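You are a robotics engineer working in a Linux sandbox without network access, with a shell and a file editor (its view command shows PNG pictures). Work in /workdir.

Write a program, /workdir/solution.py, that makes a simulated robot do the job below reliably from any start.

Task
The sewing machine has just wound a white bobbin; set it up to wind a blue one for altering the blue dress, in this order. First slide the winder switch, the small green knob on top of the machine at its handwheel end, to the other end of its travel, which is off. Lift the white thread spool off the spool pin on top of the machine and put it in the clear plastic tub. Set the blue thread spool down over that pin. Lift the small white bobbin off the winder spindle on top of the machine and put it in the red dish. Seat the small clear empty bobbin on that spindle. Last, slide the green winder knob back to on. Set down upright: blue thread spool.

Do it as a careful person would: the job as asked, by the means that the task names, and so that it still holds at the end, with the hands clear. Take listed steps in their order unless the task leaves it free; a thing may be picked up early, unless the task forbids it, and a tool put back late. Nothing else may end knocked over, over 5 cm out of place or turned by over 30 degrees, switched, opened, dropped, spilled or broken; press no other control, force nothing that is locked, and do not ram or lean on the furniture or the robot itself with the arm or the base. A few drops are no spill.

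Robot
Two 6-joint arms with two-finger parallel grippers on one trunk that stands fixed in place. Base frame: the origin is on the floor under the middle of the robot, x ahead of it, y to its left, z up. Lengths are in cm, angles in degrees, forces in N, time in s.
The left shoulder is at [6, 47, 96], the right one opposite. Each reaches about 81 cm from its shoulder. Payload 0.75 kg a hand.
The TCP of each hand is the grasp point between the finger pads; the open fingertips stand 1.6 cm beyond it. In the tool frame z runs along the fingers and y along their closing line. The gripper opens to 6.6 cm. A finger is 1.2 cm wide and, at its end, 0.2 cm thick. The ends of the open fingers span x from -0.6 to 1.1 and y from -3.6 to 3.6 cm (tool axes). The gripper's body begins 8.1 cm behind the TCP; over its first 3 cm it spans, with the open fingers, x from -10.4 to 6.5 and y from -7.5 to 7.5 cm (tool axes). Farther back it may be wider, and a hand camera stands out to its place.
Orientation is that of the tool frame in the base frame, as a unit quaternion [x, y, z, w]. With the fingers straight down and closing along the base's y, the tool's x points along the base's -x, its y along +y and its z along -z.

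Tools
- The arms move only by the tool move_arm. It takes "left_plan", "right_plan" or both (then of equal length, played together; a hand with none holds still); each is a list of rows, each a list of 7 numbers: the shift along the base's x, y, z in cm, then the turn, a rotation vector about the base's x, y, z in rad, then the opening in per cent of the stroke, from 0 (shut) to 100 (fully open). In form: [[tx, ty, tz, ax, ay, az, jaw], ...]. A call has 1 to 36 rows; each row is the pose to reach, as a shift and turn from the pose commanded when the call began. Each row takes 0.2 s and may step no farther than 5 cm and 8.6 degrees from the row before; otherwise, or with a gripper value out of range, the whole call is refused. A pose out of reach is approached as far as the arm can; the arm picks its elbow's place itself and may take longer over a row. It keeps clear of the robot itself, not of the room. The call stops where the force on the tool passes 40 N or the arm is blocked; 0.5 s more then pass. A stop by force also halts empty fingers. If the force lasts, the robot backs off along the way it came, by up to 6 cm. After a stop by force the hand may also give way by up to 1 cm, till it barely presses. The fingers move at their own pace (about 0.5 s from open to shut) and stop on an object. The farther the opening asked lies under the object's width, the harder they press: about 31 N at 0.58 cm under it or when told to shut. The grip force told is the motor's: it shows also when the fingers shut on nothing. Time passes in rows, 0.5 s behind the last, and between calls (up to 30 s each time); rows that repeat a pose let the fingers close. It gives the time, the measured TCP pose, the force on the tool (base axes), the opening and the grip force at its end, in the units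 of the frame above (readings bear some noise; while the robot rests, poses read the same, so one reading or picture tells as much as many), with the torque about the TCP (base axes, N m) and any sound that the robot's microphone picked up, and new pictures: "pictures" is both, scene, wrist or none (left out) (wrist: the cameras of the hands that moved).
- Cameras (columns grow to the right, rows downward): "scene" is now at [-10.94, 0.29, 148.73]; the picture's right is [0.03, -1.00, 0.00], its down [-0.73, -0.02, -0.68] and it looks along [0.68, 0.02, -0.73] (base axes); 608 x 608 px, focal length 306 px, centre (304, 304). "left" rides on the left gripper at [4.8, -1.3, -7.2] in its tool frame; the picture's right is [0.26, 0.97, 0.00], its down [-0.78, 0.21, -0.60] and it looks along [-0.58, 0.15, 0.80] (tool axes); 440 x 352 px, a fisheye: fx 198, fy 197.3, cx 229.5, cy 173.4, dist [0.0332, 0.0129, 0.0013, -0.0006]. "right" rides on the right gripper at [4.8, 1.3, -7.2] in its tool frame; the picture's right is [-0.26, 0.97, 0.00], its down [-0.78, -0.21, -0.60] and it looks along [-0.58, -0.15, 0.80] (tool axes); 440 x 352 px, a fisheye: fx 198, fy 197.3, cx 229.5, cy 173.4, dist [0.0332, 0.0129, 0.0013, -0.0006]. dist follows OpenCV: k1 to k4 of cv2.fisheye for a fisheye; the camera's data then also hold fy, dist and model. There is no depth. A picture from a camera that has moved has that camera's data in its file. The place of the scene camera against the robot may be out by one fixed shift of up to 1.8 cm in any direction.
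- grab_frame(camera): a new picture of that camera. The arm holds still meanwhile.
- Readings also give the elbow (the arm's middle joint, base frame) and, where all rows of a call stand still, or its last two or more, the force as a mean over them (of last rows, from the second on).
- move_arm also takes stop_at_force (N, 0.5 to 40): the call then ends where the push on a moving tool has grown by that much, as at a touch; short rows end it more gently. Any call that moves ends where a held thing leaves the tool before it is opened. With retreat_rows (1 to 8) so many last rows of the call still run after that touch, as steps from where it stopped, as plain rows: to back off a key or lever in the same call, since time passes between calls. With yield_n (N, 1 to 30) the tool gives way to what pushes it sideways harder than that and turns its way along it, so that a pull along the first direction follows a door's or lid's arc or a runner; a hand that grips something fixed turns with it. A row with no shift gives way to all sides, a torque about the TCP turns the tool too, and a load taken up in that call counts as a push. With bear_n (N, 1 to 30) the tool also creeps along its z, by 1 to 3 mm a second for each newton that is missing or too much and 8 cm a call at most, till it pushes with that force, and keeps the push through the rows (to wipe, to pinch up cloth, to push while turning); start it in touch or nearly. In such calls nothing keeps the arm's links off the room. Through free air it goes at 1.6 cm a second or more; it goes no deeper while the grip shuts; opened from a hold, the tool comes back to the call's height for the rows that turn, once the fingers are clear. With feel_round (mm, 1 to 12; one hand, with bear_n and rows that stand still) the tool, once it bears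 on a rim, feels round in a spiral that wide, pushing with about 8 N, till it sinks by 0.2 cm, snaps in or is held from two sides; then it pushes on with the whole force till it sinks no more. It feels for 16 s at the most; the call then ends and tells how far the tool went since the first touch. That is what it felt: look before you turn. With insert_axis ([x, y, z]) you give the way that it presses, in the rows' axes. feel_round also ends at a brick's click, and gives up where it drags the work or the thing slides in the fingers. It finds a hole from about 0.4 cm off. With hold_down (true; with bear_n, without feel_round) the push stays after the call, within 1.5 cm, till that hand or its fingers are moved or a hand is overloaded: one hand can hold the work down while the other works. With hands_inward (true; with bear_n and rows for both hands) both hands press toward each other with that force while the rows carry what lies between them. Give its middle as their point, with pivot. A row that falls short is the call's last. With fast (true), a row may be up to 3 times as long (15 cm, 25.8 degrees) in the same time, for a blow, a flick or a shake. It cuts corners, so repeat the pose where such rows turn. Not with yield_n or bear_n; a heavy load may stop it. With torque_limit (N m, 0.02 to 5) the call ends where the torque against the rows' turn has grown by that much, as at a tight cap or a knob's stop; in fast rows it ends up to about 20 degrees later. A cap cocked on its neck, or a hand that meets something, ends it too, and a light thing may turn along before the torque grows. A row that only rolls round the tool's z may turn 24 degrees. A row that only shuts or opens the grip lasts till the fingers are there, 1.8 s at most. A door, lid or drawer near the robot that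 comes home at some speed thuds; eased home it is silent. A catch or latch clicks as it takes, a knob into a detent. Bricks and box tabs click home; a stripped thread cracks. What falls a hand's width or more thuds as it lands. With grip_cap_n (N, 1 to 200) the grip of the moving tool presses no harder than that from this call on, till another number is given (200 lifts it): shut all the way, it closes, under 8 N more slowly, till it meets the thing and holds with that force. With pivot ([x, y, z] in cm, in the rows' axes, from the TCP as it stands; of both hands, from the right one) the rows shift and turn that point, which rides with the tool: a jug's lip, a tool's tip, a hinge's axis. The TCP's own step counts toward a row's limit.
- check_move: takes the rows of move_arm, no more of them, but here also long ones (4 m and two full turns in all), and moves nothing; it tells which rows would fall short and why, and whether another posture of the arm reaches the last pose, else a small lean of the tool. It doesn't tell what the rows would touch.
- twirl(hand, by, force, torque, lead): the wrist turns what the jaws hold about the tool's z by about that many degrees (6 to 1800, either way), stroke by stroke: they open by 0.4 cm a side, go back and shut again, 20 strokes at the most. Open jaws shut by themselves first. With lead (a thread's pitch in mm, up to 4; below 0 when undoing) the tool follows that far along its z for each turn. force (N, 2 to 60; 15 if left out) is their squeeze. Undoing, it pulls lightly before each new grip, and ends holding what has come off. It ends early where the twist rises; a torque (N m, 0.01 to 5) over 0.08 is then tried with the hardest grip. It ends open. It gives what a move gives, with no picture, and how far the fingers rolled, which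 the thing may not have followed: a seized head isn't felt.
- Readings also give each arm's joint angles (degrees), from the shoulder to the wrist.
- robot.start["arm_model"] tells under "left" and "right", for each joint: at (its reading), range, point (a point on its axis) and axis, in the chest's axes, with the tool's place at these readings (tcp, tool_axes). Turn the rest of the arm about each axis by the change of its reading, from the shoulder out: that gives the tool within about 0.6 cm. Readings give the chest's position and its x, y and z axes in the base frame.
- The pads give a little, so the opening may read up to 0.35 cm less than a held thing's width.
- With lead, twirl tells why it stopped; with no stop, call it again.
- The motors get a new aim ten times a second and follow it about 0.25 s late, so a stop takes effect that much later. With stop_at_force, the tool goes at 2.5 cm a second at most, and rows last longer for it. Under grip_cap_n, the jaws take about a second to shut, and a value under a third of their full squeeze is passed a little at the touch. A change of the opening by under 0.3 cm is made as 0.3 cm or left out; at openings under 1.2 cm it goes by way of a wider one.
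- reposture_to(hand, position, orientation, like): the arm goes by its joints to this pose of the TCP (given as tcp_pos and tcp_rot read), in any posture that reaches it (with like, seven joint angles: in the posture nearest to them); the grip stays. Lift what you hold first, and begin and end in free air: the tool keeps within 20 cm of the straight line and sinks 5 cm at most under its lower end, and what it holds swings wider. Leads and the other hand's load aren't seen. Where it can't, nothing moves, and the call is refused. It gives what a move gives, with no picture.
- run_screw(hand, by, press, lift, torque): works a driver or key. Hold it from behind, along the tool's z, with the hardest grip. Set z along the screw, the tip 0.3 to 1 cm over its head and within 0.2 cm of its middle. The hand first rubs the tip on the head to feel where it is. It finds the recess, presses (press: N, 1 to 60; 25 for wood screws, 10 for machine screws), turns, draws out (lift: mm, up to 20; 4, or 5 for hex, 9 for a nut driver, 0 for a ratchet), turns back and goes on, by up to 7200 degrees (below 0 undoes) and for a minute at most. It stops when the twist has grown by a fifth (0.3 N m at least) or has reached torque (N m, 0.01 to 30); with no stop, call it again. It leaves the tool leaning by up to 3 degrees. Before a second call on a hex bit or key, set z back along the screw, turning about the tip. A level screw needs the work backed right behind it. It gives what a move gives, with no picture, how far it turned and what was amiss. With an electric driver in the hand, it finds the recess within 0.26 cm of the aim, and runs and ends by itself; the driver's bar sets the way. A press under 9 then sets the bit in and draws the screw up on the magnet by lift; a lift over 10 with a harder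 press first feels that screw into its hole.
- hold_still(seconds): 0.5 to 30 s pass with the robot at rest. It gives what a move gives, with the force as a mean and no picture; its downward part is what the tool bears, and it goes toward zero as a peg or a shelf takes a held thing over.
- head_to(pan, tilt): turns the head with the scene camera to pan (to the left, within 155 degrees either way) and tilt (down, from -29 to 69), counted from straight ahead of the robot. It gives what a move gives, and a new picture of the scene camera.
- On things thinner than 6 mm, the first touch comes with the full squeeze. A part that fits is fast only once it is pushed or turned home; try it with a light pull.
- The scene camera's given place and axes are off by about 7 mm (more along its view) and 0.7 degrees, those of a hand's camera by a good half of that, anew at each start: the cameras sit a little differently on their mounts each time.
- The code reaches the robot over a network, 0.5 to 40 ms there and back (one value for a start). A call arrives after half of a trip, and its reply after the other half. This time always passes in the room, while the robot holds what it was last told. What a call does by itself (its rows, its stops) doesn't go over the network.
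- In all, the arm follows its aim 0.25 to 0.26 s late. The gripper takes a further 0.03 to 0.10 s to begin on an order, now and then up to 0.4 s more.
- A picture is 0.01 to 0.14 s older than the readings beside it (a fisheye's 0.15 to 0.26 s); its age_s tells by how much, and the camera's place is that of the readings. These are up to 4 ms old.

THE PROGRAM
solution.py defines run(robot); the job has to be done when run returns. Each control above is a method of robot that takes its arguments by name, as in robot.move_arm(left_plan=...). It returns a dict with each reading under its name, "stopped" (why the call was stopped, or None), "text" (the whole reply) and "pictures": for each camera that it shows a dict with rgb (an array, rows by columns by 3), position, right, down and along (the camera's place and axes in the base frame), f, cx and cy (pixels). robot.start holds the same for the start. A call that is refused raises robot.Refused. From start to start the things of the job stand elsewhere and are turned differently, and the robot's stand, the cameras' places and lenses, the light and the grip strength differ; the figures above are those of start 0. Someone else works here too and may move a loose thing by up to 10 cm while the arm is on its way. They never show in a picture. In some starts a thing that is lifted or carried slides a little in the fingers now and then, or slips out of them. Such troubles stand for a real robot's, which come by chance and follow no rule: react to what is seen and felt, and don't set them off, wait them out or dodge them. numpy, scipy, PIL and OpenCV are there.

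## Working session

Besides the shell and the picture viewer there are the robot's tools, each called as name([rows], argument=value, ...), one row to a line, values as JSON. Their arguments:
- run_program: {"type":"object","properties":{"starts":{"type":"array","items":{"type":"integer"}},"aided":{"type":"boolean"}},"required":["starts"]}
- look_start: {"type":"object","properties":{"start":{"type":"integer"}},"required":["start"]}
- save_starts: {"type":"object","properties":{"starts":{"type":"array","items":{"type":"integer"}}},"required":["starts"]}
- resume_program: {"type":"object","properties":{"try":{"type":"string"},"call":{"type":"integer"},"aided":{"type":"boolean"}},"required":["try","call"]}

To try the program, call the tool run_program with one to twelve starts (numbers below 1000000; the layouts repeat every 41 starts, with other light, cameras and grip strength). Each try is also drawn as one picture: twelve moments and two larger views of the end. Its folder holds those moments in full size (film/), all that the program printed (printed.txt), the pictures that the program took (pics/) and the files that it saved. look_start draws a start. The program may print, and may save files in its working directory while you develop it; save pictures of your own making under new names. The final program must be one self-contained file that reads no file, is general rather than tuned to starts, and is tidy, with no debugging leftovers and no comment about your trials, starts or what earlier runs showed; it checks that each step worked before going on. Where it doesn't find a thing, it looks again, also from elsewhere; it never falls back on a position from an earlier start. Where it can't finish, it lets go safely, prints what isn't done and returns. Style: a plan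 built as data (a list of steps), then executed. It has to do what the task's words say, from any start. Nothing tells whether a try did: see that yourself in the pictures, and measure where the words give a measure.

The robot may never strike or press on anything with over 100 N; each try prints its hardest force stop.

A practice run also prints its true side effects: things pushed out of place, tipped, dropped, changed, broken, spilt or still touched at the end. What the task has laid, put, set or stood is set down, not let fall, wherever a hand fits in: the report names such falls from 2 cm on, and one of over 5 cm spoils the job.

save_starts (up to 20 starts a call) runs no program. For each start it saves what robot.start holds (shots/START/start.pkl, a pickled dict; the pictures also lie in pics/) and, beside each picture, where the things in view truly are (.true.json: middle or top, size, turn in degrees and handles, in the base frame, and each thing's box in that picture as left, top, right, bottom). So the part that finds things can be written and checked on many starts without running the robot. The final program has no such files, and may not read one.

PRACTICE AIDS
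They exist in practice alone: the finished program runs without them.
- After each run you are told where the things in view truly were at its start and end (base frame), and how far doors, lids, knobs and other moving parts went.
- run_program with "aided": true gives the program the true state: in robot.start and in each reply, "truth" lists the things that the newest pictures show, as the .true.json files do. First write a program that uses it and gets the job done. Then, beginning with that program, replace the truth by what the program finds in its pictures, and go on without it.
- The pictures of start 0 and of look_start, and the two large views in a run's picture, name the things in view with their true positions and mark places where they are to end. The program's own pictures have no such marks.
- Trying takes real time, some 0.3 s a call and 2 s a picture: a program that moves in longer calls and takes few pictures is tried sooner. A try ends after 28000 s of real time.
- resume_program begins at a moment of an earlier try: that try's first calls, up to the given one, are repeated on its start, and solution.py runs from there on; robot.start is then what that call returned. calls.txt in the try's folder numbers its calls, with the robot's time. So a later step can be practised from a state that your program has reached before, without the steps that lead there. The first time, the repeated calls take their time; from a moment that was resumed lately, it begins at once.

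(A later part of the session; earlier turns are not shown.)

View /tmp/m.png

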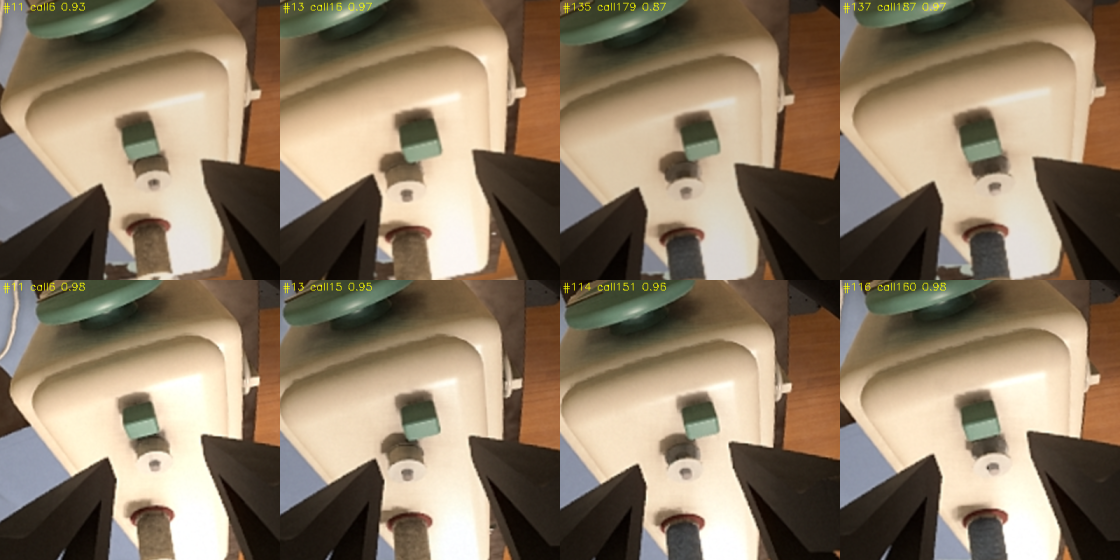

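```bash
python -c "
print([41*k+l for k,l in zip(range(400,412),(15,25,7,11,14,18,19,21,22,24,26,27))])"
```

```text
[16415, 16466, 16489, 16534, 16578, 16623, 16665, 16708, 16750, 16793, 16836, 16878]
```

run_program(starts=[16415,16466,16489,16534,16578,16623,16665,16708,16750,16793,16836,16878])

```text
start 16415: the program ran to its end; ended at 283 s after 129 calls; force stops 0; side effects: none; picture: runs/016_start16415/film.png
truly, at the start (base frame, cm): thread spool middle [47.4, -62.9, 106.4], turned -135.0 degrees; notions tub middle [72.9, -21.8, 78.5], turned -51.0 degrees; thread spool middle [34.6, -77.7, 78.1], turned 93.0 degrees; spool pin top [47.4, -62.9, 104.3], turned -135.0 degrees; pin dish middle [21.1, -77.5, 77.5], turned -133.0 degrees; empty bobbin middle [22.7, -85.8, 76.6], turned 169.0 degrees; bobbin winder top [40.0, -67.5, 104.4], turned -135.0 degrees; stitch pattern dial middle [35.0, -62.3, 98.1], turned to 0.0 degrees (shut 0.0, open 90.0); reverse lever middle [41.5, -57.2, 96.9], slid to -0.0 (shut 0.0, open 1.2); stitch length dial middle [35.0, -62.3, 90.5], turned to 0.0 degrees (shut 0.0, open 180.0); presser foot lever middle [50.3, -53.4, 93.8], turned to 19.9 degrees (shut 0.0, open 20.0); handwheel middle [34.9, -73.3, 98.8], turned to -0.0 degrees (shut 0.0, open 360.0); start button middle [53.8, -47.1, 93.1], slid to -0.0 (shut 0.0, open 0.2); sewing machine middle [50.7, -57.1, 92.7], turned -135.0 degrees; bobbin cover middle [51.4, -47.2, 83.3], slid to 0.0 (shut 0.0, open 3.8)
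truly, at the end (base frame, cm): winder switch middle [38.0, -69.4, 104.9], slid to 1.4 (shut 0.0, open 1.4); thread spool middle [73.2, -21.7, 78.5], turned -75.0 degrees; notions tub middle [73.0, -21.8, 78.5], turned -51.0 degrees; thread spool middle [47.5, -63.0, 106.4], turned 22.0 degrees; spool pin top [47.4, -62.9, 104.3], turned -135.0 degrees; wound bobbin middle [21.2, -77.7, 78.9], turned -156.0 degrees; pin dish middle [21.1, -77.5, 77.5], turned -133.0 degrees; bobbin winder top [40.0, -67.5, 104.4], turned -135.0 degrees; stitch pattern dial middle [35.1, -62.3, 98.1], turned to 0.0 degrees (shut 0.0, open 90.0); stitch length dial middle [35.1, -62.3, 90.5], turned to 0.0 degrees (shut 0.0, open 180.0); presser foot lever middle [50.3, -53.4, 93.8], turned to 19.6 degrees (shut 0.0, open 20.0); handwheel middle [34.9, -73.3, 98.8], turned to -0.0 degrees (shut 0.0, open 360.0); start button middle [53.8, -47.1, 93.1], slid to -0.0 (shut 0.0, open 0.2); sewing machine middle [50.7, -57.1, 92.7], turned -135.0 degrees; bobbin cover middle [51.4, -47.2, 83.3], slid to 0.0 (shut 0.0, open 3.8)
truly, parts that move: stitch pattern dial turns from 0 (shut) to 90 (open) degrees: 0 at the start, 0 to 0 on the way, 0 at the end; reverse lever slides from 0 (shut) to 12 (open) mm: -0 at the start, -0 to -0 on the way, -0 at the end; stitch length dial turns from 0 (shut) to 180 (open) degrees: 0 at the start, 0 to 0 on the way, 0 at the end; presser foot lever turns from 0 (shut) to 20 (open) degrees: 19.9 at the start, 19.6 to 19.9 on the way, 19.6 at the end; handwheel turns from 0 (shut) to 360 (open) degrees: -0 at the start, -0 to -0 on the way, -0 at the end; start button slides from 0 (shut) to 2 (open) mm: -0 at the start, -0 to -0 on the way, -0 at the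 end; bobbin cover slides from 0 (shut) to 38 (open) mm: 0 at the start, 0 to 0 on the way, 0 at the end; winder switch slides from 0 (shut) to 14 (open) mm: 14 at the start, -0 to 14 on the way, 14 at the end
done: the machine is set up to wind the blue bobbin
calls 129 cpu 57 troubles []

start 16466: the program ran to its end; ended at 319 s after 145 calls; force stops 1, the hardest at 40 N; side effects: none; picture: runs/016_start16466/film.png
truly, at the start (base frame, cm): winder switch middle [31.0, -83.6, 104.9], slid to 1.4 (shut 0.0, open 1.4); thread spool middle [40.3, -77.1, 106.4], turned -135.0 degrees; notions tub middle [74.2, -38.3, 78.5], turned 9.0 degrees; spool pin top [40.3, -77.1, 104.3], turned -135.0 degrees; wound bobbin middle [32.9, -81.7, 105.0], turned -135.0 degrees; pin dish middle [14.0, -86.0, 77.5], turned -179.0 degrees; empty bobbin middle [25.5, -90.0, 76.6], turned -150.0 degrees; bobbin winder top [32.9, -81.7, 104.4], turned -135.0 degrees; stitch pattern dial middle [28.0, -76.4, 98.1], turned to 0.0 degrees (shut 0.0, open 90.0); handwheel middle [27.8, -87.4, 98.8], turned to -0.0 degrees (shut 0.0, open 360.0); stitch length dial middle [28.0, -76.4, 90.5], turned to 0.0 degrees (shut 0.0, open 180.0); reverse lever middle [34.5, -71.4, 96.9], slid to -0.0 (shut 0.0, open 1.2); power switch middle [26.1, -84.2, 86.4], slid to -0.0 (shut 0.0, open 1.4); sewing machine middle [43.7, -71.2, 92.7], turned -135.0 degrees; presser foot lever middle [43.3, -67.6, 93.8], turned to 19.9 degrees (shut 0.0, open 20.0)
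truly, at the end (base frame, cm): winder switch middle [31.0, -83.6, 104.9], slid to 1.4 (shut 0.0, open 1.4); thread spool middle [74.9, -39.1, 78.5], turned -105.0 degrees; notions tub middle [74.5, -38.3, 78.5], turned 9.0 degrees; thread spool middle [40.2, -77.1, 106.4], turned 44.0 degrees; spool pin top [40.3, -77.1, 104.3], turned -135.0 degrees; wound bobbin middle [14.1, -86.2, 78.9], turned 173.0 degrees; pin dish middle [14.0, -86.0, 77.5], turned -179.0 degrees; empty bobbin middle [32.9, -81.6, 105.0], turned 176.0 degrees; bobbin winder top [32.9, -81.7, 104.4], turned -135.0 degrees; stitch pattern dial middle [28.0, -76.4, 98.1], turned to 0.0 degrees (shut 0.0, open 90.0); stitch length dial middle [28.0, -76.4, 90.5], turned to 0.0 degrees (shut 0.0, open 180.0); reverse lever middle [34.5, -71.4, 96.9], slid to -0.0 (shut 0.0, open 1.2); power switch middle [26.1, -84.2, 86.4], slid to -0.0 (shut 0.0, open 1.4); sewing machine middle [43.7, -71.2, 92.7], turned -135.0 degrees; presser foot lever middle [43.3, -67.5, 93.8], turned to 19.6 degrees (shut 0.0, open 20.0)
truly, parts that move: winder switch slides from 0 (shut) to 14 (open) mm: 14 at the start, -0 to 14 on the way, 14 at the end; stitch pattern dial turns from 0 (shut) to 90 (open) degrees: 0 at the start, 0 to 0 on the way, 0 at the end; handwheel turns from 0 (shut) to 360 (open) degrees: -0 at the start, -0 to -0 on the way, 0 at the end; stitch length dial turns from 0 (shut) to 180 (open) degrees: 0 at the start, 0 to 0 on the way, 0 at the end; reverse lever slides from 0 (shut) to 12 (open) mm: -0 at the start, -0 to -0 on the way, -0 at the end; power switch slides from 0 (shut) to 14 (open) mm: -0 at the start, -0 to -0 on the way, -0 at the end; presser foot lever turns from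 0 (shut) to 20 (open) degrees: 19.9 at the start, 19.6 to 19.9 on the way, 19.6 at the end; presser foot slides from 0 (shut) to 10 (open) mm: 8.9 at the start, 8.9 to 8.9 on the way, 8.9 at the end
done: the machine is set up to wind the blue bobbin
calls 145 cpu 68 troubles ['c37 the right arm stopped: stopped in row 3 (right hand): the force on the tool passed its limit at 40 N (the readings are from after the stop); the commanded pose is now the measured one']

start 16489: the program ran to its end; ended at 407 s after 187 calls; force stops 0; side effects: none; picture: runs/016_start16489/film.png
truly, at the start (base frame, cm): winder switch middle [51.0, -17.2, 104.9], slid to 1.4 (shut 0.0, open 1.4); thread spool middle [53.0, -6.0, 106.4], turned -90.0 degrees; notions tub middle [48.0, 50.1, 78.5], turned -111.0 degrees; thread spool middle [52.6, -31.4, 78.1], turned -149.0 degrees; spool pin top [53.0, -6.0, 104.3], turned -90.0 degrees; wound bobbin middle [51.0, -14.5, 105.0], turned -90.0 degrees; pin dish middle [42.3, -32.5, 77.5], turned 45.0 degrees; empty bobbin middle [49.2, -23.2, 76.6], turned 65.0 degrees; bobbin winder top [51.0, -14.5, 104.4], turned -90.0 degrees; handwheel middle [51.5, -22.1, 98.8], turned to -0.0 degrees (shut 0.0, open 360.0); stitch pattern dial middle [43.8, -14.3, 98.1], turned to 0.0 degrees (shut 0.0, open 90.0); stitch length dial middle [43.8, -14.3, 90.5], turned to 0.0 degrees (shut 0.0, open 180.0)
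truly, at the end (base frame, cm): winder switch middle [51.0, -17.2, 104.9], slid to 1.4 (shut 0.0, open 1.4); thread spool middle [48.6, 50.1, 78.5], turned -81.0 degrees; notions tub middle [48.1, 50.1, 78.5], turned -111.0 degrees; thread spool middle [53.1, -6.0, 106.4], turned 161.0 degrees; spool pin top [53.0, -6.0, 104.3], turned -90.0 degrees; wound bobbin middle [42.7, -32.5, 79.0], turned -83.0 degrees; pin dish middle [42.3, -32.5, 77.5], turned 45.0 degrees; empty bobbin middle [51.0, -14.5, 105.0], turned 25.0 degrees; bobbin winder top [51.0, -14.5, 104.4], turned -90.0 degrees; handwheel middle [51.5, -22.1, 98.8], turned to -0.0 degrees (shut 0.0, open 360.0); stitch pattern dial middle [43.8, -14.3, 98.1], turned to 0.0 degrees (shut 0.0, open 90.0); power switch middle [48.0, -21.1, 86.4], slid to -0.0 (shut 0.0, open 1.4); stitch length dial middle [43.8, -14.3, 90.5], turned to 0.0 degrees (shut 0.0, open 180.0)
truly, parts that move: winder switch slides from 0 (shut) to 14 (open) mm: 14 at the start, -0 to 14 on the way, 14 at the end; handwheel turns from 0 (shut) to 360 (open) degrees: -0 at the start, -0 to -0 on the way, -0 at the end; stitch pattern dial turns from 0 (shut) to 90 (open) degrees: 0 at the start, 0 to 0 on the way, 0 at the end; stitch length dial turns from 0 (shut) to 180 (open) degrees: 0 at the start, 0 to 0 on the way, 0 at the end; reverse lever slides from 0 (shut) to 12 (open) mm: -0 at the start, -0 to -0 on the way, -0 at the end; presser foot lever turns from 0 (shut) to 20 (open) degrees: 19.9 at the start, 19.7 to 19.9 on the way, 19.7 at the end; start button slides from 0 (shut) to 2 (open) mm: -0 at the start, -0 to -0 on the way, -0 at the end; power switch slides from 0 (shut) to 14 (open) mm: -0 at the start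, -0 to -0 on the way, -0 at the end
done: the machine is set up to wind the blue bobbin
calls 187 cpu 88 troubles []

start 16534: the program ran to its end; ended at 355 s after 161 calls; force stops 0; side effects: none; picture: runs/016_start16534/film.png
truly, at the start (base frame, cm): thread spool middle [53.0, -6.0, 106.4], turned -90.0 degrees; notions tub middle [51.3, 54.2, 78.5], turned -157.0 degrees; thread spool middle [45.4, -26.0, 78.1], turned 18.0 degrees; spool pin top [53.0, -6.0, 104.3], turned -90.0 degrees; wound bobbin middle [51.0, -14.5, 105.0], turned -90.0 degrees; pin dish middle [43.2, -39.5, 77.5], turned 113.0 degrees; empty bobbin middle [57.7, -37.1, 76.6], turned 88.0 degrees; bobbin winder top [51.0, -14.5, 104.4], turned -90.0 degrees; handwheel middle [51.5, -22.1, 98.8], turned to -0.0 degrees (shut 0.0, open 360.0); stitch pattern dial middle [43.8, -14.3, 98.1], turned to 0.0 degrees (shut 0.0, open 90.0); power switch middle [48.0, -21.1, 86.4], slid to -0.0 (shut 0.0, open 1.4); stitch length dial middle [43.8, -14.3, 90.5], turned to 0.0 degrees (shut 0.0, open 180.0)
truly, at the end (base frame, cm): thread spool middle [51.4, 54.2, 78.5], turned -100.0 degrees; notions tub middle [51.4, 54.2, 78.5], turned -157.0 degrees; thread spool middle [53.1, -5.9, 106.4], turned 58.0 degrees; spool pin top [53.0, -6.0, 104.3], turned -90.0 degrees; wound bobbin middle [43.5, -39.5, 78.9], turned 179.0 degrees; pin dish middle [43.4, -39.5, 77.5], turned 112.0 degrees; empty bobbin middle [51.0, -14.5, 105.0], turned 97.0 degrees; bobbin winder top [51.0, -14.5, 104.4], turned -90.0 degrees; handwheel middle [51.5, -22.1, 98.8], turned to 0.0 degrees (shut 0.0, open 360.0); stitch pattern dial middle [43.8, -14.3, 98.1], turned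 to 0.0 degrees (shut 0.0, open 90.0); power switch middle [48.0, -21.1, 86.4], slid to -0.0 (shut 0.0, open 1.4); stitch length dial middle [43.8, -14.3, 90.5], turned to 0.0 degrees (shut 0.0, open 180.0)
truly, parts that move: handwheel turns from 0 (shut) to 360 (open) degrees: -0 at the start, -0 to -0 on the way, 0 at the end; stitch pattern dial turns from 0 (shut) to 90 (open) degrees: 0 at the start, 0 to 0 on the way, 0 at the end; power switch slides from 0 (shut) to 14 (open) mm: -0 at the start, -0 to -0 on the way, -0 at the end; stitch length dial turns from 0 (shut) to 180 (open) degrees: 0 at the start, 0 to 0 on the way, 0 at the end; reverse lever slides from 0 (shut) to 12 (open) mm: -0 at the start, -0 to -0 on the way, -0 at the end; presser foot lever turns from 0 (shut) to 20 (open) degrees: 19.9 at the start, 19.7 to 19.9 on the way, 19.7 at the end; start button slides from 0 (shut) to 2 (open) mm: -0 at the start, -0 to -0 on the way, -0 at the end; winder switch slides from 0 (shut) to 14 (open) mm: 14 at the start, -0 to 14 on the way, 14 at the end
done: the machine is set up to wind the blue bobbin
calls 161 cpu 77 troubles []

start 16578: the program ran to its end; ended at 349 s after 163 calls; force stops 0; side effects: none; picture: runs/016_start16578/film.png
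truly, at the start (base frame, cm): winder switch middle [51.0, -17.2, 104.9], slid to 1.4 (shut 0.0, open 1.4); thread spool middle [53.0, -6.0, 106.4], turned -90.0 degrees; notions tub middle [37.9, 58.3, 78.5], turned 115.0 degrees; thread spool middle [54.0, -28.7, 78.1], turned -163.0 degrees; spool pin top [53.0, -6.0, 104.3], turned -90.0 degrees; wound bobbin middle [51.0, -14.5, 105.0], turned -90.0 degrees; pin dish middle [39.5, -38.7, 77.5], turned -79.0 degrees; empty bobbin middle [56.0, -39.0, 76.6], turned -96.0 degrees; bobbin winder top [51.0, -14.5, 104.4], turned -90.0 degrees; handwheel middle [51.5, -22.1, 98.8], turned to -0.0 degrees (shut 0.0, open 360.0); stitch pattern dial middle [43.8, -14.3, 98.1], turned to 0.0 degrees (shut 0.0, open 90.0); stitch length dial middle [43.8, -14.3, 90.5], turned to 0.0 degrees (shut 0.0, open 180.0)
truly, at the end (base frame, cm): winder switch middle [51.0, -17.2, 104.9], slid to 1.4 (shut 0.0, open 1.4); thread spool middle [38.2, 58.4, 78.5], turned 19.0 degrees; notions tub middle [38.0, 58.4, 78.5], turned 115.0 degrees; thread spool middle [53.1, -5.9, 106.4], turned -173.0 degrees; spool pin top [53.0, -6.0, 104.3], turned -90.0 degrees; wound bobbin middle [39.5, -38.5, 79.0], turned -171.0 degrees; pin dish middle [39.5, -38.7, 77.5], turned -79.0 degrees; empty bobbin middle [51.0, -14.5, 105.0], turned -16.0 degrees; bobbin winder top [51.0, -14.5, 104.4], turned -90.0 degrees; handwheel middle [51.5, -22.1, 98.8], turned to 0.0 degrees (shut 0.0, open 360.0); stitch pattern dial middle [43.8, -14.3, 98.1], turned to 0.0 degrees (shut 0.0, open 90.0); stitch length dial middle [43.8, -14.3, 90.5], turned to 0.0 degrees (shut 0.0, open 180.0)
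truly, parts that move: winder switch slides from 0 (shut) to 14 (open) mm: 14 at the start, -0 to 14 on the way, 14 at the end; handwheel turns from 0 (shut) to 360 (open) degrees: -0 at the start, -0 to -0 on the way, 0 at the end; stitch pattern dial turns from 0 (shut) to 90 (open) degrees: 0 at the start, 0 to 0 on the way, 0 at the end; stitch length dial turns from 0 (shut) to 180 (open) degrees: 0 at the start, 0 to 0 on the way, 0 at the end; reverse lever slides from 0 (shut) to 12 (open) mm: -0 at the start, -0 to -0 on the way, -0 at the end; presser foot lever turns from 0 (shut) to 20 (open) degrees: 19.9 at the start, 19.7 to 19.9 on the way, 19.7 at the end; start button slides from 0 (shut) to 2 (open) mm: -0 at the start, -0 to -0 on the way, -0 at the end; power switch slides from 0 (shut) to 14 (open) mm: -0 at the start, -0 to -0 on the way, -0 at the end
done: the machine is set up to wind the blue bobbin
calls 163 cpu 83 troubles []

start 16623: the program ran to its end; ended at 328 s after 153 calls; force stops 0; side effects: none; picture: runs/016_start16623/film.png
truly, at the start (base frame, cm): winder switch middle [51.0, -17.2, 104.9], slid to 1.4 (shut 0.0, open 1.4); thread spool middle [53.0, -6.0, 106.4], turned -90.0 degrees; notions tub middle [43.6, 43.5, 78.5], turned -168.0 degrees; thread spool middle [52.8, -27.3, 78.1], turned 132.0 degrees; spool pin top [53.0, -6.0, 104.3], turned -90.0 degrees; wound bobbin middle [51.0, -14.5, 105.0], turned -90.0 degrees; pin dish middle [40.4, -40.1, 77.5], turned -33.0 degrees; empty bobbin middle [54.5, -40.9, 76.6], turned 80.0 degrees; bobbin winder top [51.0, -14.5, 104.4], turned -90.0 degrees; handwheel middle [51.5, -22.1, 98.8], turned to -0.0 degrees (shut 0.0, open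 360.0); stitch pattern dial middle [43.8, -14.3, 98.1], turned to 0.0 degrees (shut 0.0, open 90.0); stitch length dial middle [43.8, -14.3, 90.5], turned to 0.0 degrees (shut 0.0, open 180.0)
truly, at the end (base frame, cm): winder switch middle [51.0, -17.2, 104.9], slid to 1.4 (shut 0.0, open 1.4); thread spool middle [43.8, 43.6, 78.5], turned -110.0 degrees; notions tub middle [43.7, 43.4, 78.5], turned -167.0 degrees; thread spool middle [52.9, -6.0, 106.4], turned 122.0 degrees; spool pin top [53.0, -6.0, 104.3], turned -90.0 degrees; wound bobbin middle [40.4, -40.2, 79.0], turned -81.0 degrees; pin dish middle [40.4, -40.1, 77.5], turned -33.0 degrees; empty bobbin middle [51.0, -14.5, 105.0], turned 76.0 degrees; bobbin winder top [51.0, -14.5, 104.4], turned -90.0 degrees; handwheel middle [51.5, -22.1, 98.8], turned to 0.0 degrees (shut 0.0, open 360.0); stitch pattern dial middle [43.8, -14.3, 98.1], turned to 0.0 degrees (shut 0.0, open 90.0); power switch middle [48.0, -21.1, 86.4], slid to -0.0 (shut 0.0, open 1.4); stitch length dial middle [43.8, -14.3, 90.5], turned to 0.0 degrees (shut 0.0, open 180.0)
truly, parts that move: winder switch slides from 0 (shut) to 14 (open) mm: 14 at the start, -0 to 14 on the way, 14 at the end; handwheel turns from 0 (shut) to 360 (open) degrees: -0 at the start, -0 to -0 on the way, 0 at the end; stitch pattern dial turns from 0 (shut) to 90 (open) degrees: 0 at the start, 0 to 0 on the way, 0 at the end; stitch length dial turns from 0 (shut) to 180 (open) degrees: 0 at the start, 0 to 0 on the way, 0 at the end; reverse lever slides from 0 (shut) to 12 (open) mm: -0 at the start, -0 to -0 on the way, -0 at the end; presser foot lever turns from 0 (shut) to 20 (open) degrees: 19.9 at the start, 19.7 to 19.9 on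 the way, 19.7 at the end; start button slides from 0 (shut) to 2 (open) mm: -0 at the start, -0 to -0 on the way, -0 at the end; power switch slides from 0 (shut) to 14 (open) mm: -0 at the start, -0 to -0 on the way, -0 at the end
done: the machine is set up to wind the blue bobbin
calls 153 cpu 74 troubles []

start 16665: the program ran to its end; ended at 335 s after 152 calls; force stops 0; side effects: none; picture: runs/016_start16665/film.png
truly, at the start (base frame, cm): winder switch middle [46.0, -17.2, 104.9], slid to 1.4 (shut 0.0, open 1.4); thread spool middle [48.0, -6.0, 106.4], turned -90.0 degrees; notions tub middle [35.3, 50.1, 78.5], turned 59.0 degrees; thread spool middle [44.1, -43.6, 78.1], turned 60.0 degrees; spool pin top [48.0, -6.0, 104.3], turned -90.0 degrees; wound bobbin middle [46.0, -14.5, 105.0], turned -90.0 degrees; pin dish middle [38.8, -32.2, 77.5], turned 177.0 degrees; empty bobbin middle [46.4, -25.5, 76.6], turned -104.0 degrees; bobbin winder top [46.0, -14.5, 104.4], turned -90.0 degrees; handwheel middle [46.5, -22.1, 98.8], turned to -0.0 degrees (shut 0.0, open 360.0); stitch pattern dial middle [38.8, -14.3, 98.1], turned to 0.0 degrees (shut 0.0, open 90.0); power switch middle [43.0, -21.1, 86.4], slid to -0.0 (shut 0.0, open 1.4); stitch length dial middle [38.8, -14.3, 90.5], turned to 0.0 degrees (shut 0.0, open 180.0); start button middle [41.3, 9.8, 93.1], slid to -0.0 (shut 0.0, open 0.2)
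truly, at the end (base frame, cm): winder switch middle [46.0, -17.2, 104.9], slid to 1.4 (shut 0.0, open 1.4); thread spool middle [35.5, 50.3, 78.5], turned -81.0 degrees; notions tub middle [35.6, 50.1, 78.5], turned 59.0 degrees; thread spool middle [48.0, -6.1, 106.4], turned 142.0 degrees; spool pin top [48.0, -6.0, 104.3], turned -90.0 degrees; wound bobbin middle [38.9, -32.2, 79.0], turned -171.0 degrees; pin dish middle [38.8, -32.2, 77.5], turned 177.0 degrees; empty bobbin middle [46.0, -14.5, 105.0], turned -113.0 degrees; bobbin winder top [46.0, -14.5, 104.4], turned -90.0 degrees; handwheel middle [46.5, -22.1, 98.8], turned to -0.0 degrees (shut 0.0, open 360.0); winder spindle middle [46.0, -14.5, 104.8], turned to -5.1 degrees (shut 0.0, open 360.0); stitch pattern dial middle [38.8, -14.2, 98.1], turned to 0.0 degrees (shut 0.0, open 90.0); power switch middle [43.0, -21.1, 86.4], slid to -0.0 (shut 0.0, open 1.4); stitch length dial middle [38.8, -14.2, 90.5], turned to 0.0 degrees (shut 0.0, open 180.0)
truly, parts that move: winder switch slides from 0 (shut) to 14 (open) mm: 14 at the start, -0 to 14 on the way, 14 at the end; handwheel turns from 0 (shut) to 360 (open) degrees: -0 at the start, -0 to -0 on the way, -0 at the end; stitch pattern dial turns from 0 (shut) to 90 (open) degrees: 0 at the start, 0 to 0 on the way, 0 at the end; power switch slides from 0 (shut) to 14 (open) mm: -0 at the start, -0 to -0 on the way, -0 at the end; stitch length dial turns from 0 (shut) to 180 (open) degrees: 0 at the start, 0 to 0 on the way, 0 at the end; start button slides from 0 (shut) to 2 (open) mm: -0 at the start, -0 to -0 on the way, -0 at the end; reverse lever slides from 0 (shut) to 12 (open) mm: -0 at the start, -0 to -0 on the way, -0 at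 the end; presser foot lever turns from 0 (shut) to 20 (open) degrees: 19.9 at the start, 19.6 to 19.9 on the way, 19.6 at the end
done: the machine is set up to wind the blue bobbin
calls 152 cpu 71 troubles []

start 16708: the program ran to its end; ended at 380 s after 162 calls; force stops 0; side effects: none; picture: runs/016_start16708/film.png
truly, at the start (base frame, cm): winder switch middle [51.0, -17.2, 104.9], slid to 1.4 (shut 0.0, open 1.4); thread spool middle [53.0, -6.0, 106.4], turned -90.0 degrees; notions tub middle [50.4, 48.8, 78.5], turned -168.0 degrees; thread spool middle [51.2, -33.1, 78.1], turned 70.0 degrees; spool pin top [53.0, -6.0, 104.3], turned -90.0 degrees; wound bobbin middle [51.0, -14.5, 105.0], turned -90.0 degrees; pin dish middle [41.3, -28.3, 77.5], turned 1.0 degrees; empty bobbin middle [57.3, -33.1, 76.6], turned -30.0 degrees; bobbin winder top [51.0, -14.5, 104.4], turned -90.0 degrees; handwheel middle [51.5, -22.1, 98.8], turned to -0.0 degrees (shut 0.0, open 360.0); stitch pattern dial middle [43.8, -14.3, 98.1], turned to 0.0 degrees (shut 0.0, open 90.0); stitch length dial middle [43.8, -14.3, 90.5], turned to 0.0 degrees (shut 0.0, open 180.0)
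truly, at the end (base frame, cm): winder switch middle [51.0, -17.2, 104.9], slid to 1.4 (shut 0.0, open 1.4); thread spool middle [50.6, 48.9, 78.5], turned -121.0 degrees; notions tub middle [50.5, 48.8, 78.5], turned -168.0 degrees; thread spool middle [53.0, -6.0, 106.4], turned 40.0 degrees; spool pin top [53.0, -6.0, 104.3], turned -90.0 degrees; wound bobbin middle [41.4, -28.3, 79.0], turned -60.0 degrees; pin dish middle [41.3, -28.3, 77.5], turned 1.0 degrees; empty bobbin middle [51.0, -14.5, 105.0], turned -30.0 degrees; bobbin winder top [51.0, -14.5, 104.4], turned -90.0 degrees; handwheel middle [51.5, -22.1, 98.8], turned to 0.0 degrees (shut 0.0, open 360.0); stitch pattern dial middle [43.8, -14.3, 98.1], turned to 0.0 degrees (shut 0.0, open 90.0); power switch middle [48.0, -21.1, 86.4], slid to -0.0 (shut 0.0, open 1.4); stitch length dial middle [43.8, -14.3, 90.5], turned to 0.0 degrees (shut 0.0, open 180.0)
truly, parts that move: winder switch slides from 0 (shut) to 14 (open) mm: 14 at the start, -0 to 14 on the way, 14 at the end; handwheel turns from 0 (shut) to 360 (open) degrees: -0 at the start, -0 to -0 on the way, 0 at the end; stitch pattern dial turns from 0 (shut) to 90 (open) degrees: 0 at the start, 0 to 0 on the way, 0 at the end; stitch length dial turns from 0 (shut) to 180 (open) degrees: 0 at the start, 0 to 0 on the way, 0 at the end; reverse lever slides from 0 (shut) to 12 (open) mm: -0 at the start, -0 to -0 on the way, -0 at the end; presser foot lever turns from 0 (shut) to 20 (open) degrees: 19.9 at the start, 19.7 to 19.9 on the way, 19.7 at the end; start button slides from 0 (shut) to 2 (open) mm: -0 at the start, -0 to -0 on the way, -0 at the end; power switch slides from 0 (shut) to 14 (open) mm: -0 at the start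, -0 to -0 on the way, -0 at the end
done: the machine is set up to wind the blue bobbin
calls 162 cpu 95 troubles ['c42 the white spool is no longer where it was']

start 16750: the program ran to its end; ended at 347 s after 168 calls; force stops 0; side effects: none; picture: runs/016_start16750/film.png
truly, at the start (base frame, cm): winder switch middle [46.0, -22.2, 104.9], slid to 1.4 (shut 0.0, open 1.4); thread spool middle [48.0, -11.0, 106.4], turned -90.0 degrees; notions tub middle [37.6, 36.6, 78.5], turned 27.0 degrees; thread spool middle [43.5, -46.3, 78.1], turned 15.0 degrees; spool pin top [48.0, -11.0, 104.3], turned -90.0 degrees; wound bobbin middle [46.0, -19.5, 105.0], turned -90.0 degrees; pin dish middle [31.9, -48.7, 77.5], turned 73.0 degrees; empty bobbin middle [44.9, -39.1, 76.6], turned -157.0 degrees; bobbin winder top [46.0, -19.5, 104.4], turned -90.0 degrees; handwheel middle [46.5, -27.1, 98.8], turned to -0.0 degrees (shut 0.0, open 360.0); stitch pattern dial middle [38.8, -19.3, 98.1], turned to 0.0 degrees (shut 0.0, open 90.0); power switch middle [43.0, -26.1, 86.4], slid to -0.0 (shut 0.0, open 1.4); stitch length dial middle [38.8, -19.3, 90.5], turned to 0.0 degrees (shut 0.0, open 180.0); reverse lever middle [39.9, -11.1, 96.9], slid to -0.0 (shut 0.0, open 1.2)
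truly, at the end (base frame, cm): winder switch middle [46.0, -22.2, 104.9], slid to 1.4 (shut 0.0, open 1.4); thread spool middle [37.9, 36.8, 78.5], turned -111.0 degrees; notions tub middle [37.7, 36.6, 78.5], turned 27.0 degrees; thread spool middle [48.1, -11.0, 106.4], turned 8.0 degrees; spool pin top [48.0, -11.0, 104.3], turned -90.0 degrees; wound bobbin middle [32.3, -48.7, 79.0], turned -105.0 degrees; pin dish middle [31.9, -48.7, 77.5], turned 73.0 degrees; empty bobbin middle [46.0, -19.5, 105.0], turned -166.0 degrees; bobbin winder top [46.0, -19.5, 104.4], turned -90.0 degrees; handwheel middle [46.5, -27.1, 98.8], turned to 0.0 degrees (shut 0.0, open 360.0); winder spindle middle [46.0, -19.5, 104.8], turned to 1.4 degrees (shut 0.0, open 360.0); stitch pattern dial middle [38.8, -19.3, 98.1], turned to 0.0 degrees (shut 0.0, open 90.0); power switch middle [43.0, -26.1, 86.4], slid to -0.0 (shut 0.0, open 1.4); stitch length dial middle [38.8, -19.3, 90.5], turned to 0.0 degrees (shut 0.0, open 180.0); reverse lever middle [39.8, -11.1, 96.9], slid to -0.0 (shut 0.0, open 1.2)
truly, parts that move: winder switch slides from 0 (shut) to 14 (open) mm: 14 at the start, -0 to 14 on the way, 14 at the end; handwheel turns from 0 (shut) to 360 (open) degrees: -0 at the start, -0 to -0 on the way, 0 at the end; stitch pattern dial turns from 0 (shut) to 90 (open) degrees: 0 at the start, 0 to 0 on the way, 0 at the end; power switch slides from 0 (shut) to 14 (open) mm: -0 at the start, -0 to -0 on the way, -0 at the end; stitch length dial turns from 0 (shut) to 180 (open) degrees: 0 at the start, 0 to 0 on the way, 0 at the end; reverse lever slides from 0 (shut) to 12 (open) mm: -0 at the start, -0 to -0 on the way, -0 at the end; presser foot lever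 turns from 0 (shut) to 20 (open) degrees: 19.9 at the start, 19.6 to 19.9 on the way, 19.6 at the end; winder spindle turns from 0 (shut) to 360 (open) degrees: -0 at the start, -0.1 to 1.4 on the way, 1.4 at the end
done: the machine is set up to wind the blue bobbin
calls 168 cpu 68 troubles []

start 16793: the program ran to its end; ended at 382 s after 199 calls; force stops 0; side effects: none; picture: runs/016_start16793/film.png
truly, at the start (base frame, cm): winder switch middle [51.0, -17.2, 104.9], slid to 1.4 (shut 0.0, open 1.4); thread spool middle [53.0, -6.0, 106.4], turned -90.0 degrees; notions tub middle [39.7, 44.7, 78.5], turned 56.0 degrees; thread spool middle [54.5, -36.1, 78.1], turned 28.0 degrees; spool pin top [53.0, -6.0, 104.3], turned -90.0 degrees; wound bobbin middle [51.0, -14.5, 105.0], turned -90.0 degrees; pin dish middle [50.3, -27.1, 77.5], turned 5.0 degrees; empty bobbin middle [56.9, -42.4, 76.6], turned 141.0 degrees; bobbin winder top [51.0, -14.5, 104.4], turned -90.0 degrees; handwheel middle [51.5, -22.1, 98.8], turned to -0.0 degrees (shut 0.0, open 360.0); stitch pattern dial middle [43.8, -14.3, 98.1], turned to 0.0 degrees (shut 0.0, open 90.0); power switch middle [48.0, -21.1, 86.4], slid to -0.0 (shut 0.0, open 1.4); stitch length dial middle [43.8, -14.3, 90.5], turned to 0.0 degrees (shut 0.0, open 180.0)
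truly, at the end (base frame, cm): winder switch middle [51.0, -17.2, 104.9], slid to 1.4 (shut 0.0, open 1.4); thread spool middle [40.1, 44.8, 78.5], turned -80.0 degrees; notions tub middle [40.0, 44.7, 78.5], turned 56.0 degrees; thread spool middle [52.9, -6.0, 106.4], turned 17.0 degrees; spool pin top [53.0, -6.0, 104.3], turned -90.0 degrees; wound bobbin middle [50.5, -27.0, 79.0], turned -98.0 degrees; pin dish middle [50.3, -27.1, 77.5], turned 5.0 degrees; empty bobbin middle [51.0, -14.5, 105.0], turned 160.0 degrees; bobbin winder top [51.0, -14.5, 104.4], turned -90.0 degrees; handwheel middle [51.5, -22.1, 98.8], turned to 0.0 degrees (shut 0.0, open 360.0); stitch pattern dial middle [43.8, -14.3, 98.1], turned to 0.0 degrees (shut 0.0, open 90.0); winder spindle middle [51.0, -14.5, 104.8], turned to 4.5 degrees (shut 0.0, open 360.0); power switch middle [48.0, -21.1, 86.4], slid to -0.0 (shut 0.0, open 1.4); stitch length dial middle [43.8, -14.3, 90.5], turned to 0.0 degrees (shut 0.0, open 180.0)
truly, parts that move: winder switch slides from 0 (shut) to 14 (open) mm: 14 at the start, -0 to 14 on the way, 14 at the end; handwheel turns from 0 (shut) to 360 (open) degrees: -0 at the start, -0 to -0 on the way, 0 at the end; stitch pattern dial turns from 0 (shut) to 90 (open) degrees: 0 at the start, 0 to 0 on the way, 0 at the end; power switch slides from 0 (shut) to 14 (open) mm: -0 at the start, -0 to -0 on the way, -0 at the end; stitch length dial turns from 0 (shut) to 180 (open) degrees: 0 at the start, 0 to 0 on the way, 0 at the end; reverse lever slides from 0 (shut) to 12 (open) mm: -0 at the start, -0 to -0 on the way, -0 at the end; presser foot lever turns from 0 (shut) to 20 (open) degrees: 19.9 at the start, 19.5 to 19.9 on the way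, 19.5 at the end; winder spindle turns from 0 (shut) to 360 (open) degrees: -0 at the start, -1.5 to 6.5 on the way, 4.5 at the end
done: the machine is set up to wind the blue bobbin
calls 199 cpu 80 troubles []

start 16836: the program ran to its end; ended at 345 s after 161 calls; force stops 0; side effects: none; picture: runs/016_start16836/film.png
truly, at the start (base frame, cm): winder switch middle [51.0, -22.2, 104.9], slid to 1.4 (shut 0.0, open 1.4); thread spool middle [53.0, -11.0, 106.4], turned -90.0 degrees; notions tub middle [42.0, 47.3, 78.5], turned -149.0 degrees; thread spool middle [41.2, -42.1, 78.1], turned 37.0 degrees; spool pin top [53.0, -11.0, 104.3], turned -90.0 degrees; wound bobbin middle [51.0, -19.5, 105.0], turned -90.0 degrees; pin dish middle [39.9, -32.3, 77.5], turned -161.0 degrees; empty bobbin middle [53.1, -32.7, 76.6], turned -78.0 degrees; bobbin winder top [51.0, -19.5, 104.4], turned -90.0 degrees; handwheel middle [51.5, -27.1, 98.8], turned to -0.0 degrees (shut 0.0, open 360.0); stitch pattern dial middle [43.8, -19.3, 98.1], turned to 0.0 degrees (shut 0.0, open 90.0); stitch length dial middle [43.8, -19.3, 90.5], turned to 0.0 degrees (shut 0.0, open 180.0); power switch middle [48.0, -26.1, 86.4], slid to -0.0 (shut 0.0, open 1.4); reverse lever middle [44.9, -11.1, 96.9], slid to -0.0 (shut 0.0, open 1.2)
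truly, at the end (base frame, cm): winder switch middle [51.0, -22.2, 104.9], slid to 1.4 (shut 0.0, open 1.4); thread spool middle [42.2, 47.3, 78.5], turned -90.0 degrees; notions tub middle [42.1, 47.3, 78.5], turned -149.0 degrees; thread spool middle [53.0, -11.0, 106.4], turned 110.0 degrees; spool pin top [53.0, -11.0, 104.3], turned -90.0 degrees; wound bobbin middle [40.0, -32.4, 79.0], turned -82.0 degrees; pin dish middle [39.9, -32.3, 77.5], turned -161.0 degrees; empty bobbin middle [51.0, -19.5, 105.0], turned -99.0 degrees; bobbin winder top [51.0, -19.5, 104.4], turned -90.0 degrees; handwheel middle [51.5, -27.1, 98.8], turned to 0.0 degrees (shut 0.0, open 360.0); stitch pattern dial middle [43.8, -19.3, 98.1], turned to 0.0 degrees (shut 0.0, open 90.0); stitch length dial middle [43.8, -19.3, 90.5], turned to 0.0 degrees (shut 0.0, open 180.0); power switch middle [48.0, -26.1, 86.4], slid to -0.0 (shut 0.0, open 1.4); reverse lever middle [44.9, -11.1, 96.9], slid to -0.0 (shut 0.0, open 1.2)
truly, parts that move: winder switch slides from 0 (shut) to 14 (open) mm: 14 at the start, -0 to 14 on the way, 14 at the end; handwheel turns from 0 (shut) to 360 (open) degrees: -0 at the start, -0 to -0 on the way, 0 at the end; stitch pattern dial turns from 0 (shut) to 90 (open) degrees: 0 at the start, 0 to 0 on the way, 0 at the end; stitch length dial turns from 0 (shut) to 180 (open) degrees: 0 at the start, 0 to 0 on the way, 0 at the end; power switch slides from 0 (shut) to 14 (open) mm: -0 at the start, -0 to -0 on the way, -0 at the end; reverse lever slides from 0 (shut) to 12 (open) mm: -0 at the start, -0 to -0 on the way, -0 at the end; presser foot lever turns from 0 (shut) to 20 (open) degrees: 19.9 at the start, 19.7 to 19.9 on the way, 19.7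 at the end; winder spindle turns from 0 (shut) to 360 (open) degrees: -0 at the start, -0 to 2.9 on the way, 2.9 at the end
done: the machine is set up to wind the blue bobbin
calls 161 cpu 73 troubles []

start 16878: the program ran to its end; ended at 371 s after 158 calls; force stops 0; side effects: none; picture: runs/016_start16878/film.png
truly, at the start (base frame, cm): thread spool middle [53.0, -6.0, 106.4], turned -90.0 degrees; notions tub middle [48.1, 39.0, 78.5], turned 169.0 degrees; thread spool middle [49.9, -40.5, 78.1], turned 122.0 degrees; spool pin top [53.0, -6.0, 104.3], turned -90.0 degrees; wound bobbin middle [51.0, -14.5, 105.0], turned -90.0 degrees; pin dish middle [38.1, -34.6, 77.5], turned -68.0 degrees; bobbin winder top [51.0, -14.5, 104.4], turned -90.0 degrees; handwheel middle [51.5, -22.1, 98.8], turned to -0.0 degrees (shut 0.0, open 360.0); stitch pattern dial middle [43.8, -14.3, 98.1], turned to 0.0 degrees (shut 0.0, open 90.0); stitch length dial middle [43.8, -14.3, 90.5], turned to 0.0 degrees (shut 0.0, open 180.0)
truly, at the end (base frame, cm): thread spool middle [48.2, 39.0, 78.5], turned -139.0 degrees; notions tub middle [48.1, 39.0, 78.5], turned 169.0 degrees; thread spool middle [53.0, -5.9, 106.4], turned 117.0 degrees; spool pin top [53.0, -6.0, 104.3], turned -90.0 degrees; wound bobbin middle [38.3, -34.5, 78.9], turned -69.0 degrees; pin dish middle [38.1, -34.6, 77.5], turned -67.0 degrees; empty bobbin middle [51.0, -14.5, 105.0], turned 74.0 degrees; bobbin winder top [51.0, -14.5, 104.4], turned -90.0 degrees; handwheel middle [51.5, -22.1, 98.8], turned to 0.0 degrees (shut 0.0, open 360.0); stitch pattern dial middle [43.8, -14.3, 98.1], turned to 0.0 degrees (shut 0.0, open 90.0); power switch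 middle [48.0, -21.1, 86.4], slid to -0.0 (shut 0.0, open 1.4); stitch length dial middle [43.8, -14.3, 90.5], turned to 0.0 degrees (shut 0.0, open 180.0)
truly, parts that move: handwheel turns from 0 (shut) to 360 (open) degrees: -0 at the start, -0 to -0 on the way, 0 at the end; stitch pattern dial turns from 0 (shut) to 90 (open) degrees: 0 at the start, 0 to 0 on the way, 0 at the end; stitch length dial turns from 0 (shut) to 180 (open) degrees: 0 at the start, 0 to 0 on the way, 0 at the end; reverse lever slides from 0 (shut) to 12 (open) mm: -0 at the start, -0 to -0 on the way, -0 at the end; presser foot lever turns from 0 (shut) to 20 (open) degrees: 19.9 at the start, 19.7 to 19.9 on the way, 19.7 at the end; start button slides from 0 (shut) to 2 (open) mm: -0 at the start, -0 to -0 on the way, -0 at the end; presser foot slides from 0 (shut) to 10 (open) mm: 8.9 at the start, 8.9 to 8.9 on the way, 8.9 at the end; bobbin cover slides from 0 (shut) to 38 (open) mm: 0 at the start, 0 to 0 on the way, 0 at the end
done: the machine is set up to wind the blue bobbin
calls 158 cpu 101 troubles ['c42 the white spool is no longer where it was']
```

```bash
cd /workdir; awk '/== stand_in/{on=1} /== search.*blue|== take.*blue/{if(on)exit} on' runs/016_start16466/log.txt | sed 's/off \[[^]]*\] left \[[^]]*\] \[[^]]*\]//; s/array//g; s/  */ /g' | cut -c1-200 | head -70; for s in 16708 16878; do grep -E "spot white spool|sight white spool False" runs/016_start$s/log.txt | cut -c1-140; done; for d in runs/016_*; do grep -E "fit#.* green share" $d/log.txt | sed -E 's/.*share ([0-9.]+) n [0-9]+ moved \[ *(-?[0-9.]+).*/\2/' | tr '\n' ' '; echo -n "| "; done
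```

```text
== stand_in call27 ['right', '', 'tub']
 way (([-0.94, 59.33, 0.4 ]), 30, 0)
 route 2
 r call28 t91 n29 at [-1.01 59.23 11.62] err [ 0.03 -0.02 0.33] dq [ 0.02 0.39 -1.45 -0.02 1.23 -0.19] w 2.78 F [-25.7, -4.0, -3.2]
 fit#35 call29 pale/lit/dark share 0.93 n 162 moved [ 0.03 -0.02 -0.02] [-0.24 0.09 -0. ]
 fit#36 call29 machine share 0.00 n 0 moved 0.0 [-0. 0. 0.]
 look False tool [-0.98 59.2 11.61] load white spool grip [0.32 0.02 0.86] tilt 30.6 foot [-0.86 59.27 7.7 ] axis [0.04 0.44]
 fit#37 call29 pale share 1.00 n 106 moved [0.1 0.07 0.02] [-0. 0. -0.71]
 sight tub True [-1.59 59.92 0.01]
 r call30 t95 n9 at [-1.15 59.35 4.87] err [-0.08 -0.01 -0.25] dq [-0.01 0.25 -0.12 0.3 0.08 -0.08] w 2.78 F [-17.7, -2.5, -0.6]
 r call31 t97 n4 C at [-0.94 59.42 4.27] err [0.13 0.07 0.24] dq [-0.01 0.13 -0.64 -0.16 0.29 0.14] w 2.78 F [19.2, 4.2, 0.6]
 r call32 t98 n3 C at [-0.9 59.51 4.25] err [0.18 0.16 0.52] dq [ 0.04 -0.36 0.01 -0.5 -0.41 0.24] w 2.78 F [-18.9, -3.4, 1.4]
== let_go call32 ['right', '']
 r call33 t100 n1 C at [-0.82 59.63 4.8 ] err [0.08 0.12 0.55] dq [-0.02 -0. -1.02 0.31 0.82 -0.03] w 2.78 F [-30.7, -4.9, 1.0]
 grip call34 3.26 -> 3.28 0.2
 grip call35 4.4 -> 4.38 0.2
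 r call36 t105 n5 at [-0.95 59.6 7.87] err [-0.25 -0.14 -1.3 ] dq [ 0.11 0.54 1.15 -0.16 -0.77 0.35] w 4.38 F [-4.4, -1.0, -6.1]
 !! stopped stopped in row 3 (right hand): the force on the tool passed its limit at 40 N (the readings are from after the stop); the commanded pose is now the measured one | t: 105.6
left_tcp_pos: [30.08, 47.02, 115.82]
left_tcp_rot: [0.0, 1.0, -0.001, -0.004]
left_contact_force: [-1.2, 0.8, -0.3]
left_ft_torque: [0.02, -0.01, 0.02]
left_width: 6.6
left_grasp_force: 0.1
left_joint angles: [-0.1, -19.1, 0.0, 90.7, 0.1, 109.0, -0.1]
left_elbow: [1.79, 47.01, 126.29]
right
 xx let_go the right arm stopped: stopped in row 3 (right hand): the force on the tool passed its limit at 40 N (the readings are from after the stop); the commanded pose is now the measured one
 xx stand_in the right arm stopped: stopped in row 3 (right hand): the force on the tool passed its limit at 40 N (the readings are from after the stop); the commanded pose is now the measured one
 XX c37 the right arm stopped: stopped in row 3 (right hand): the force on the tool passed its limit at 40 N (the readings are from after the stop); the commanded pose is now the measured one
 choose [-2.76 58.81 13.44]
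 r call38 t108 n6 at [-2.35 59.06 14.91] err [0.41 0.25 1.46] dq [-0.22 -0.58 -1.15 0.18 -0.03 -0.42] w 4.38 F [7.7, 1.8, 2.8]
  sight white spool False [-0.74 14.47 28.14]
  spot white spool [-0.74 14.47 28.14] True (array([ 0.7 , 21.44, 28.15]), array([-0., -0.,  1.]), False)
  sight white spool False [-0.73 14.73 28.12]
  spot white spool [-0.73 14.73 28.14] True (array([ 0.73, 23.18, 28.15]), array([-0.,  0.,  1.]), False)
0.7 -0.69 -0.73 0.68 | 0.7 -0.69 -0.71 0.7 | 0.7 -0.71 -0.71 0.69 | 0.7 -0.7 -0.71 0.69 | 0.7 -0.7 -0.72 0.68 | 0.71 -0.69 -0.72 0.69 | 0.69 -0.71 -0.69 0.69 | 0.7 -0.69 -0.71 0.7 | 0.71 -0.7 -0.72 0.68 | 0.69 -0.71 -0.71 0.71 | 0.72 -0.68 -0.71 0.7 | 0.7 -0.69 -0.72 0.68 | 
```

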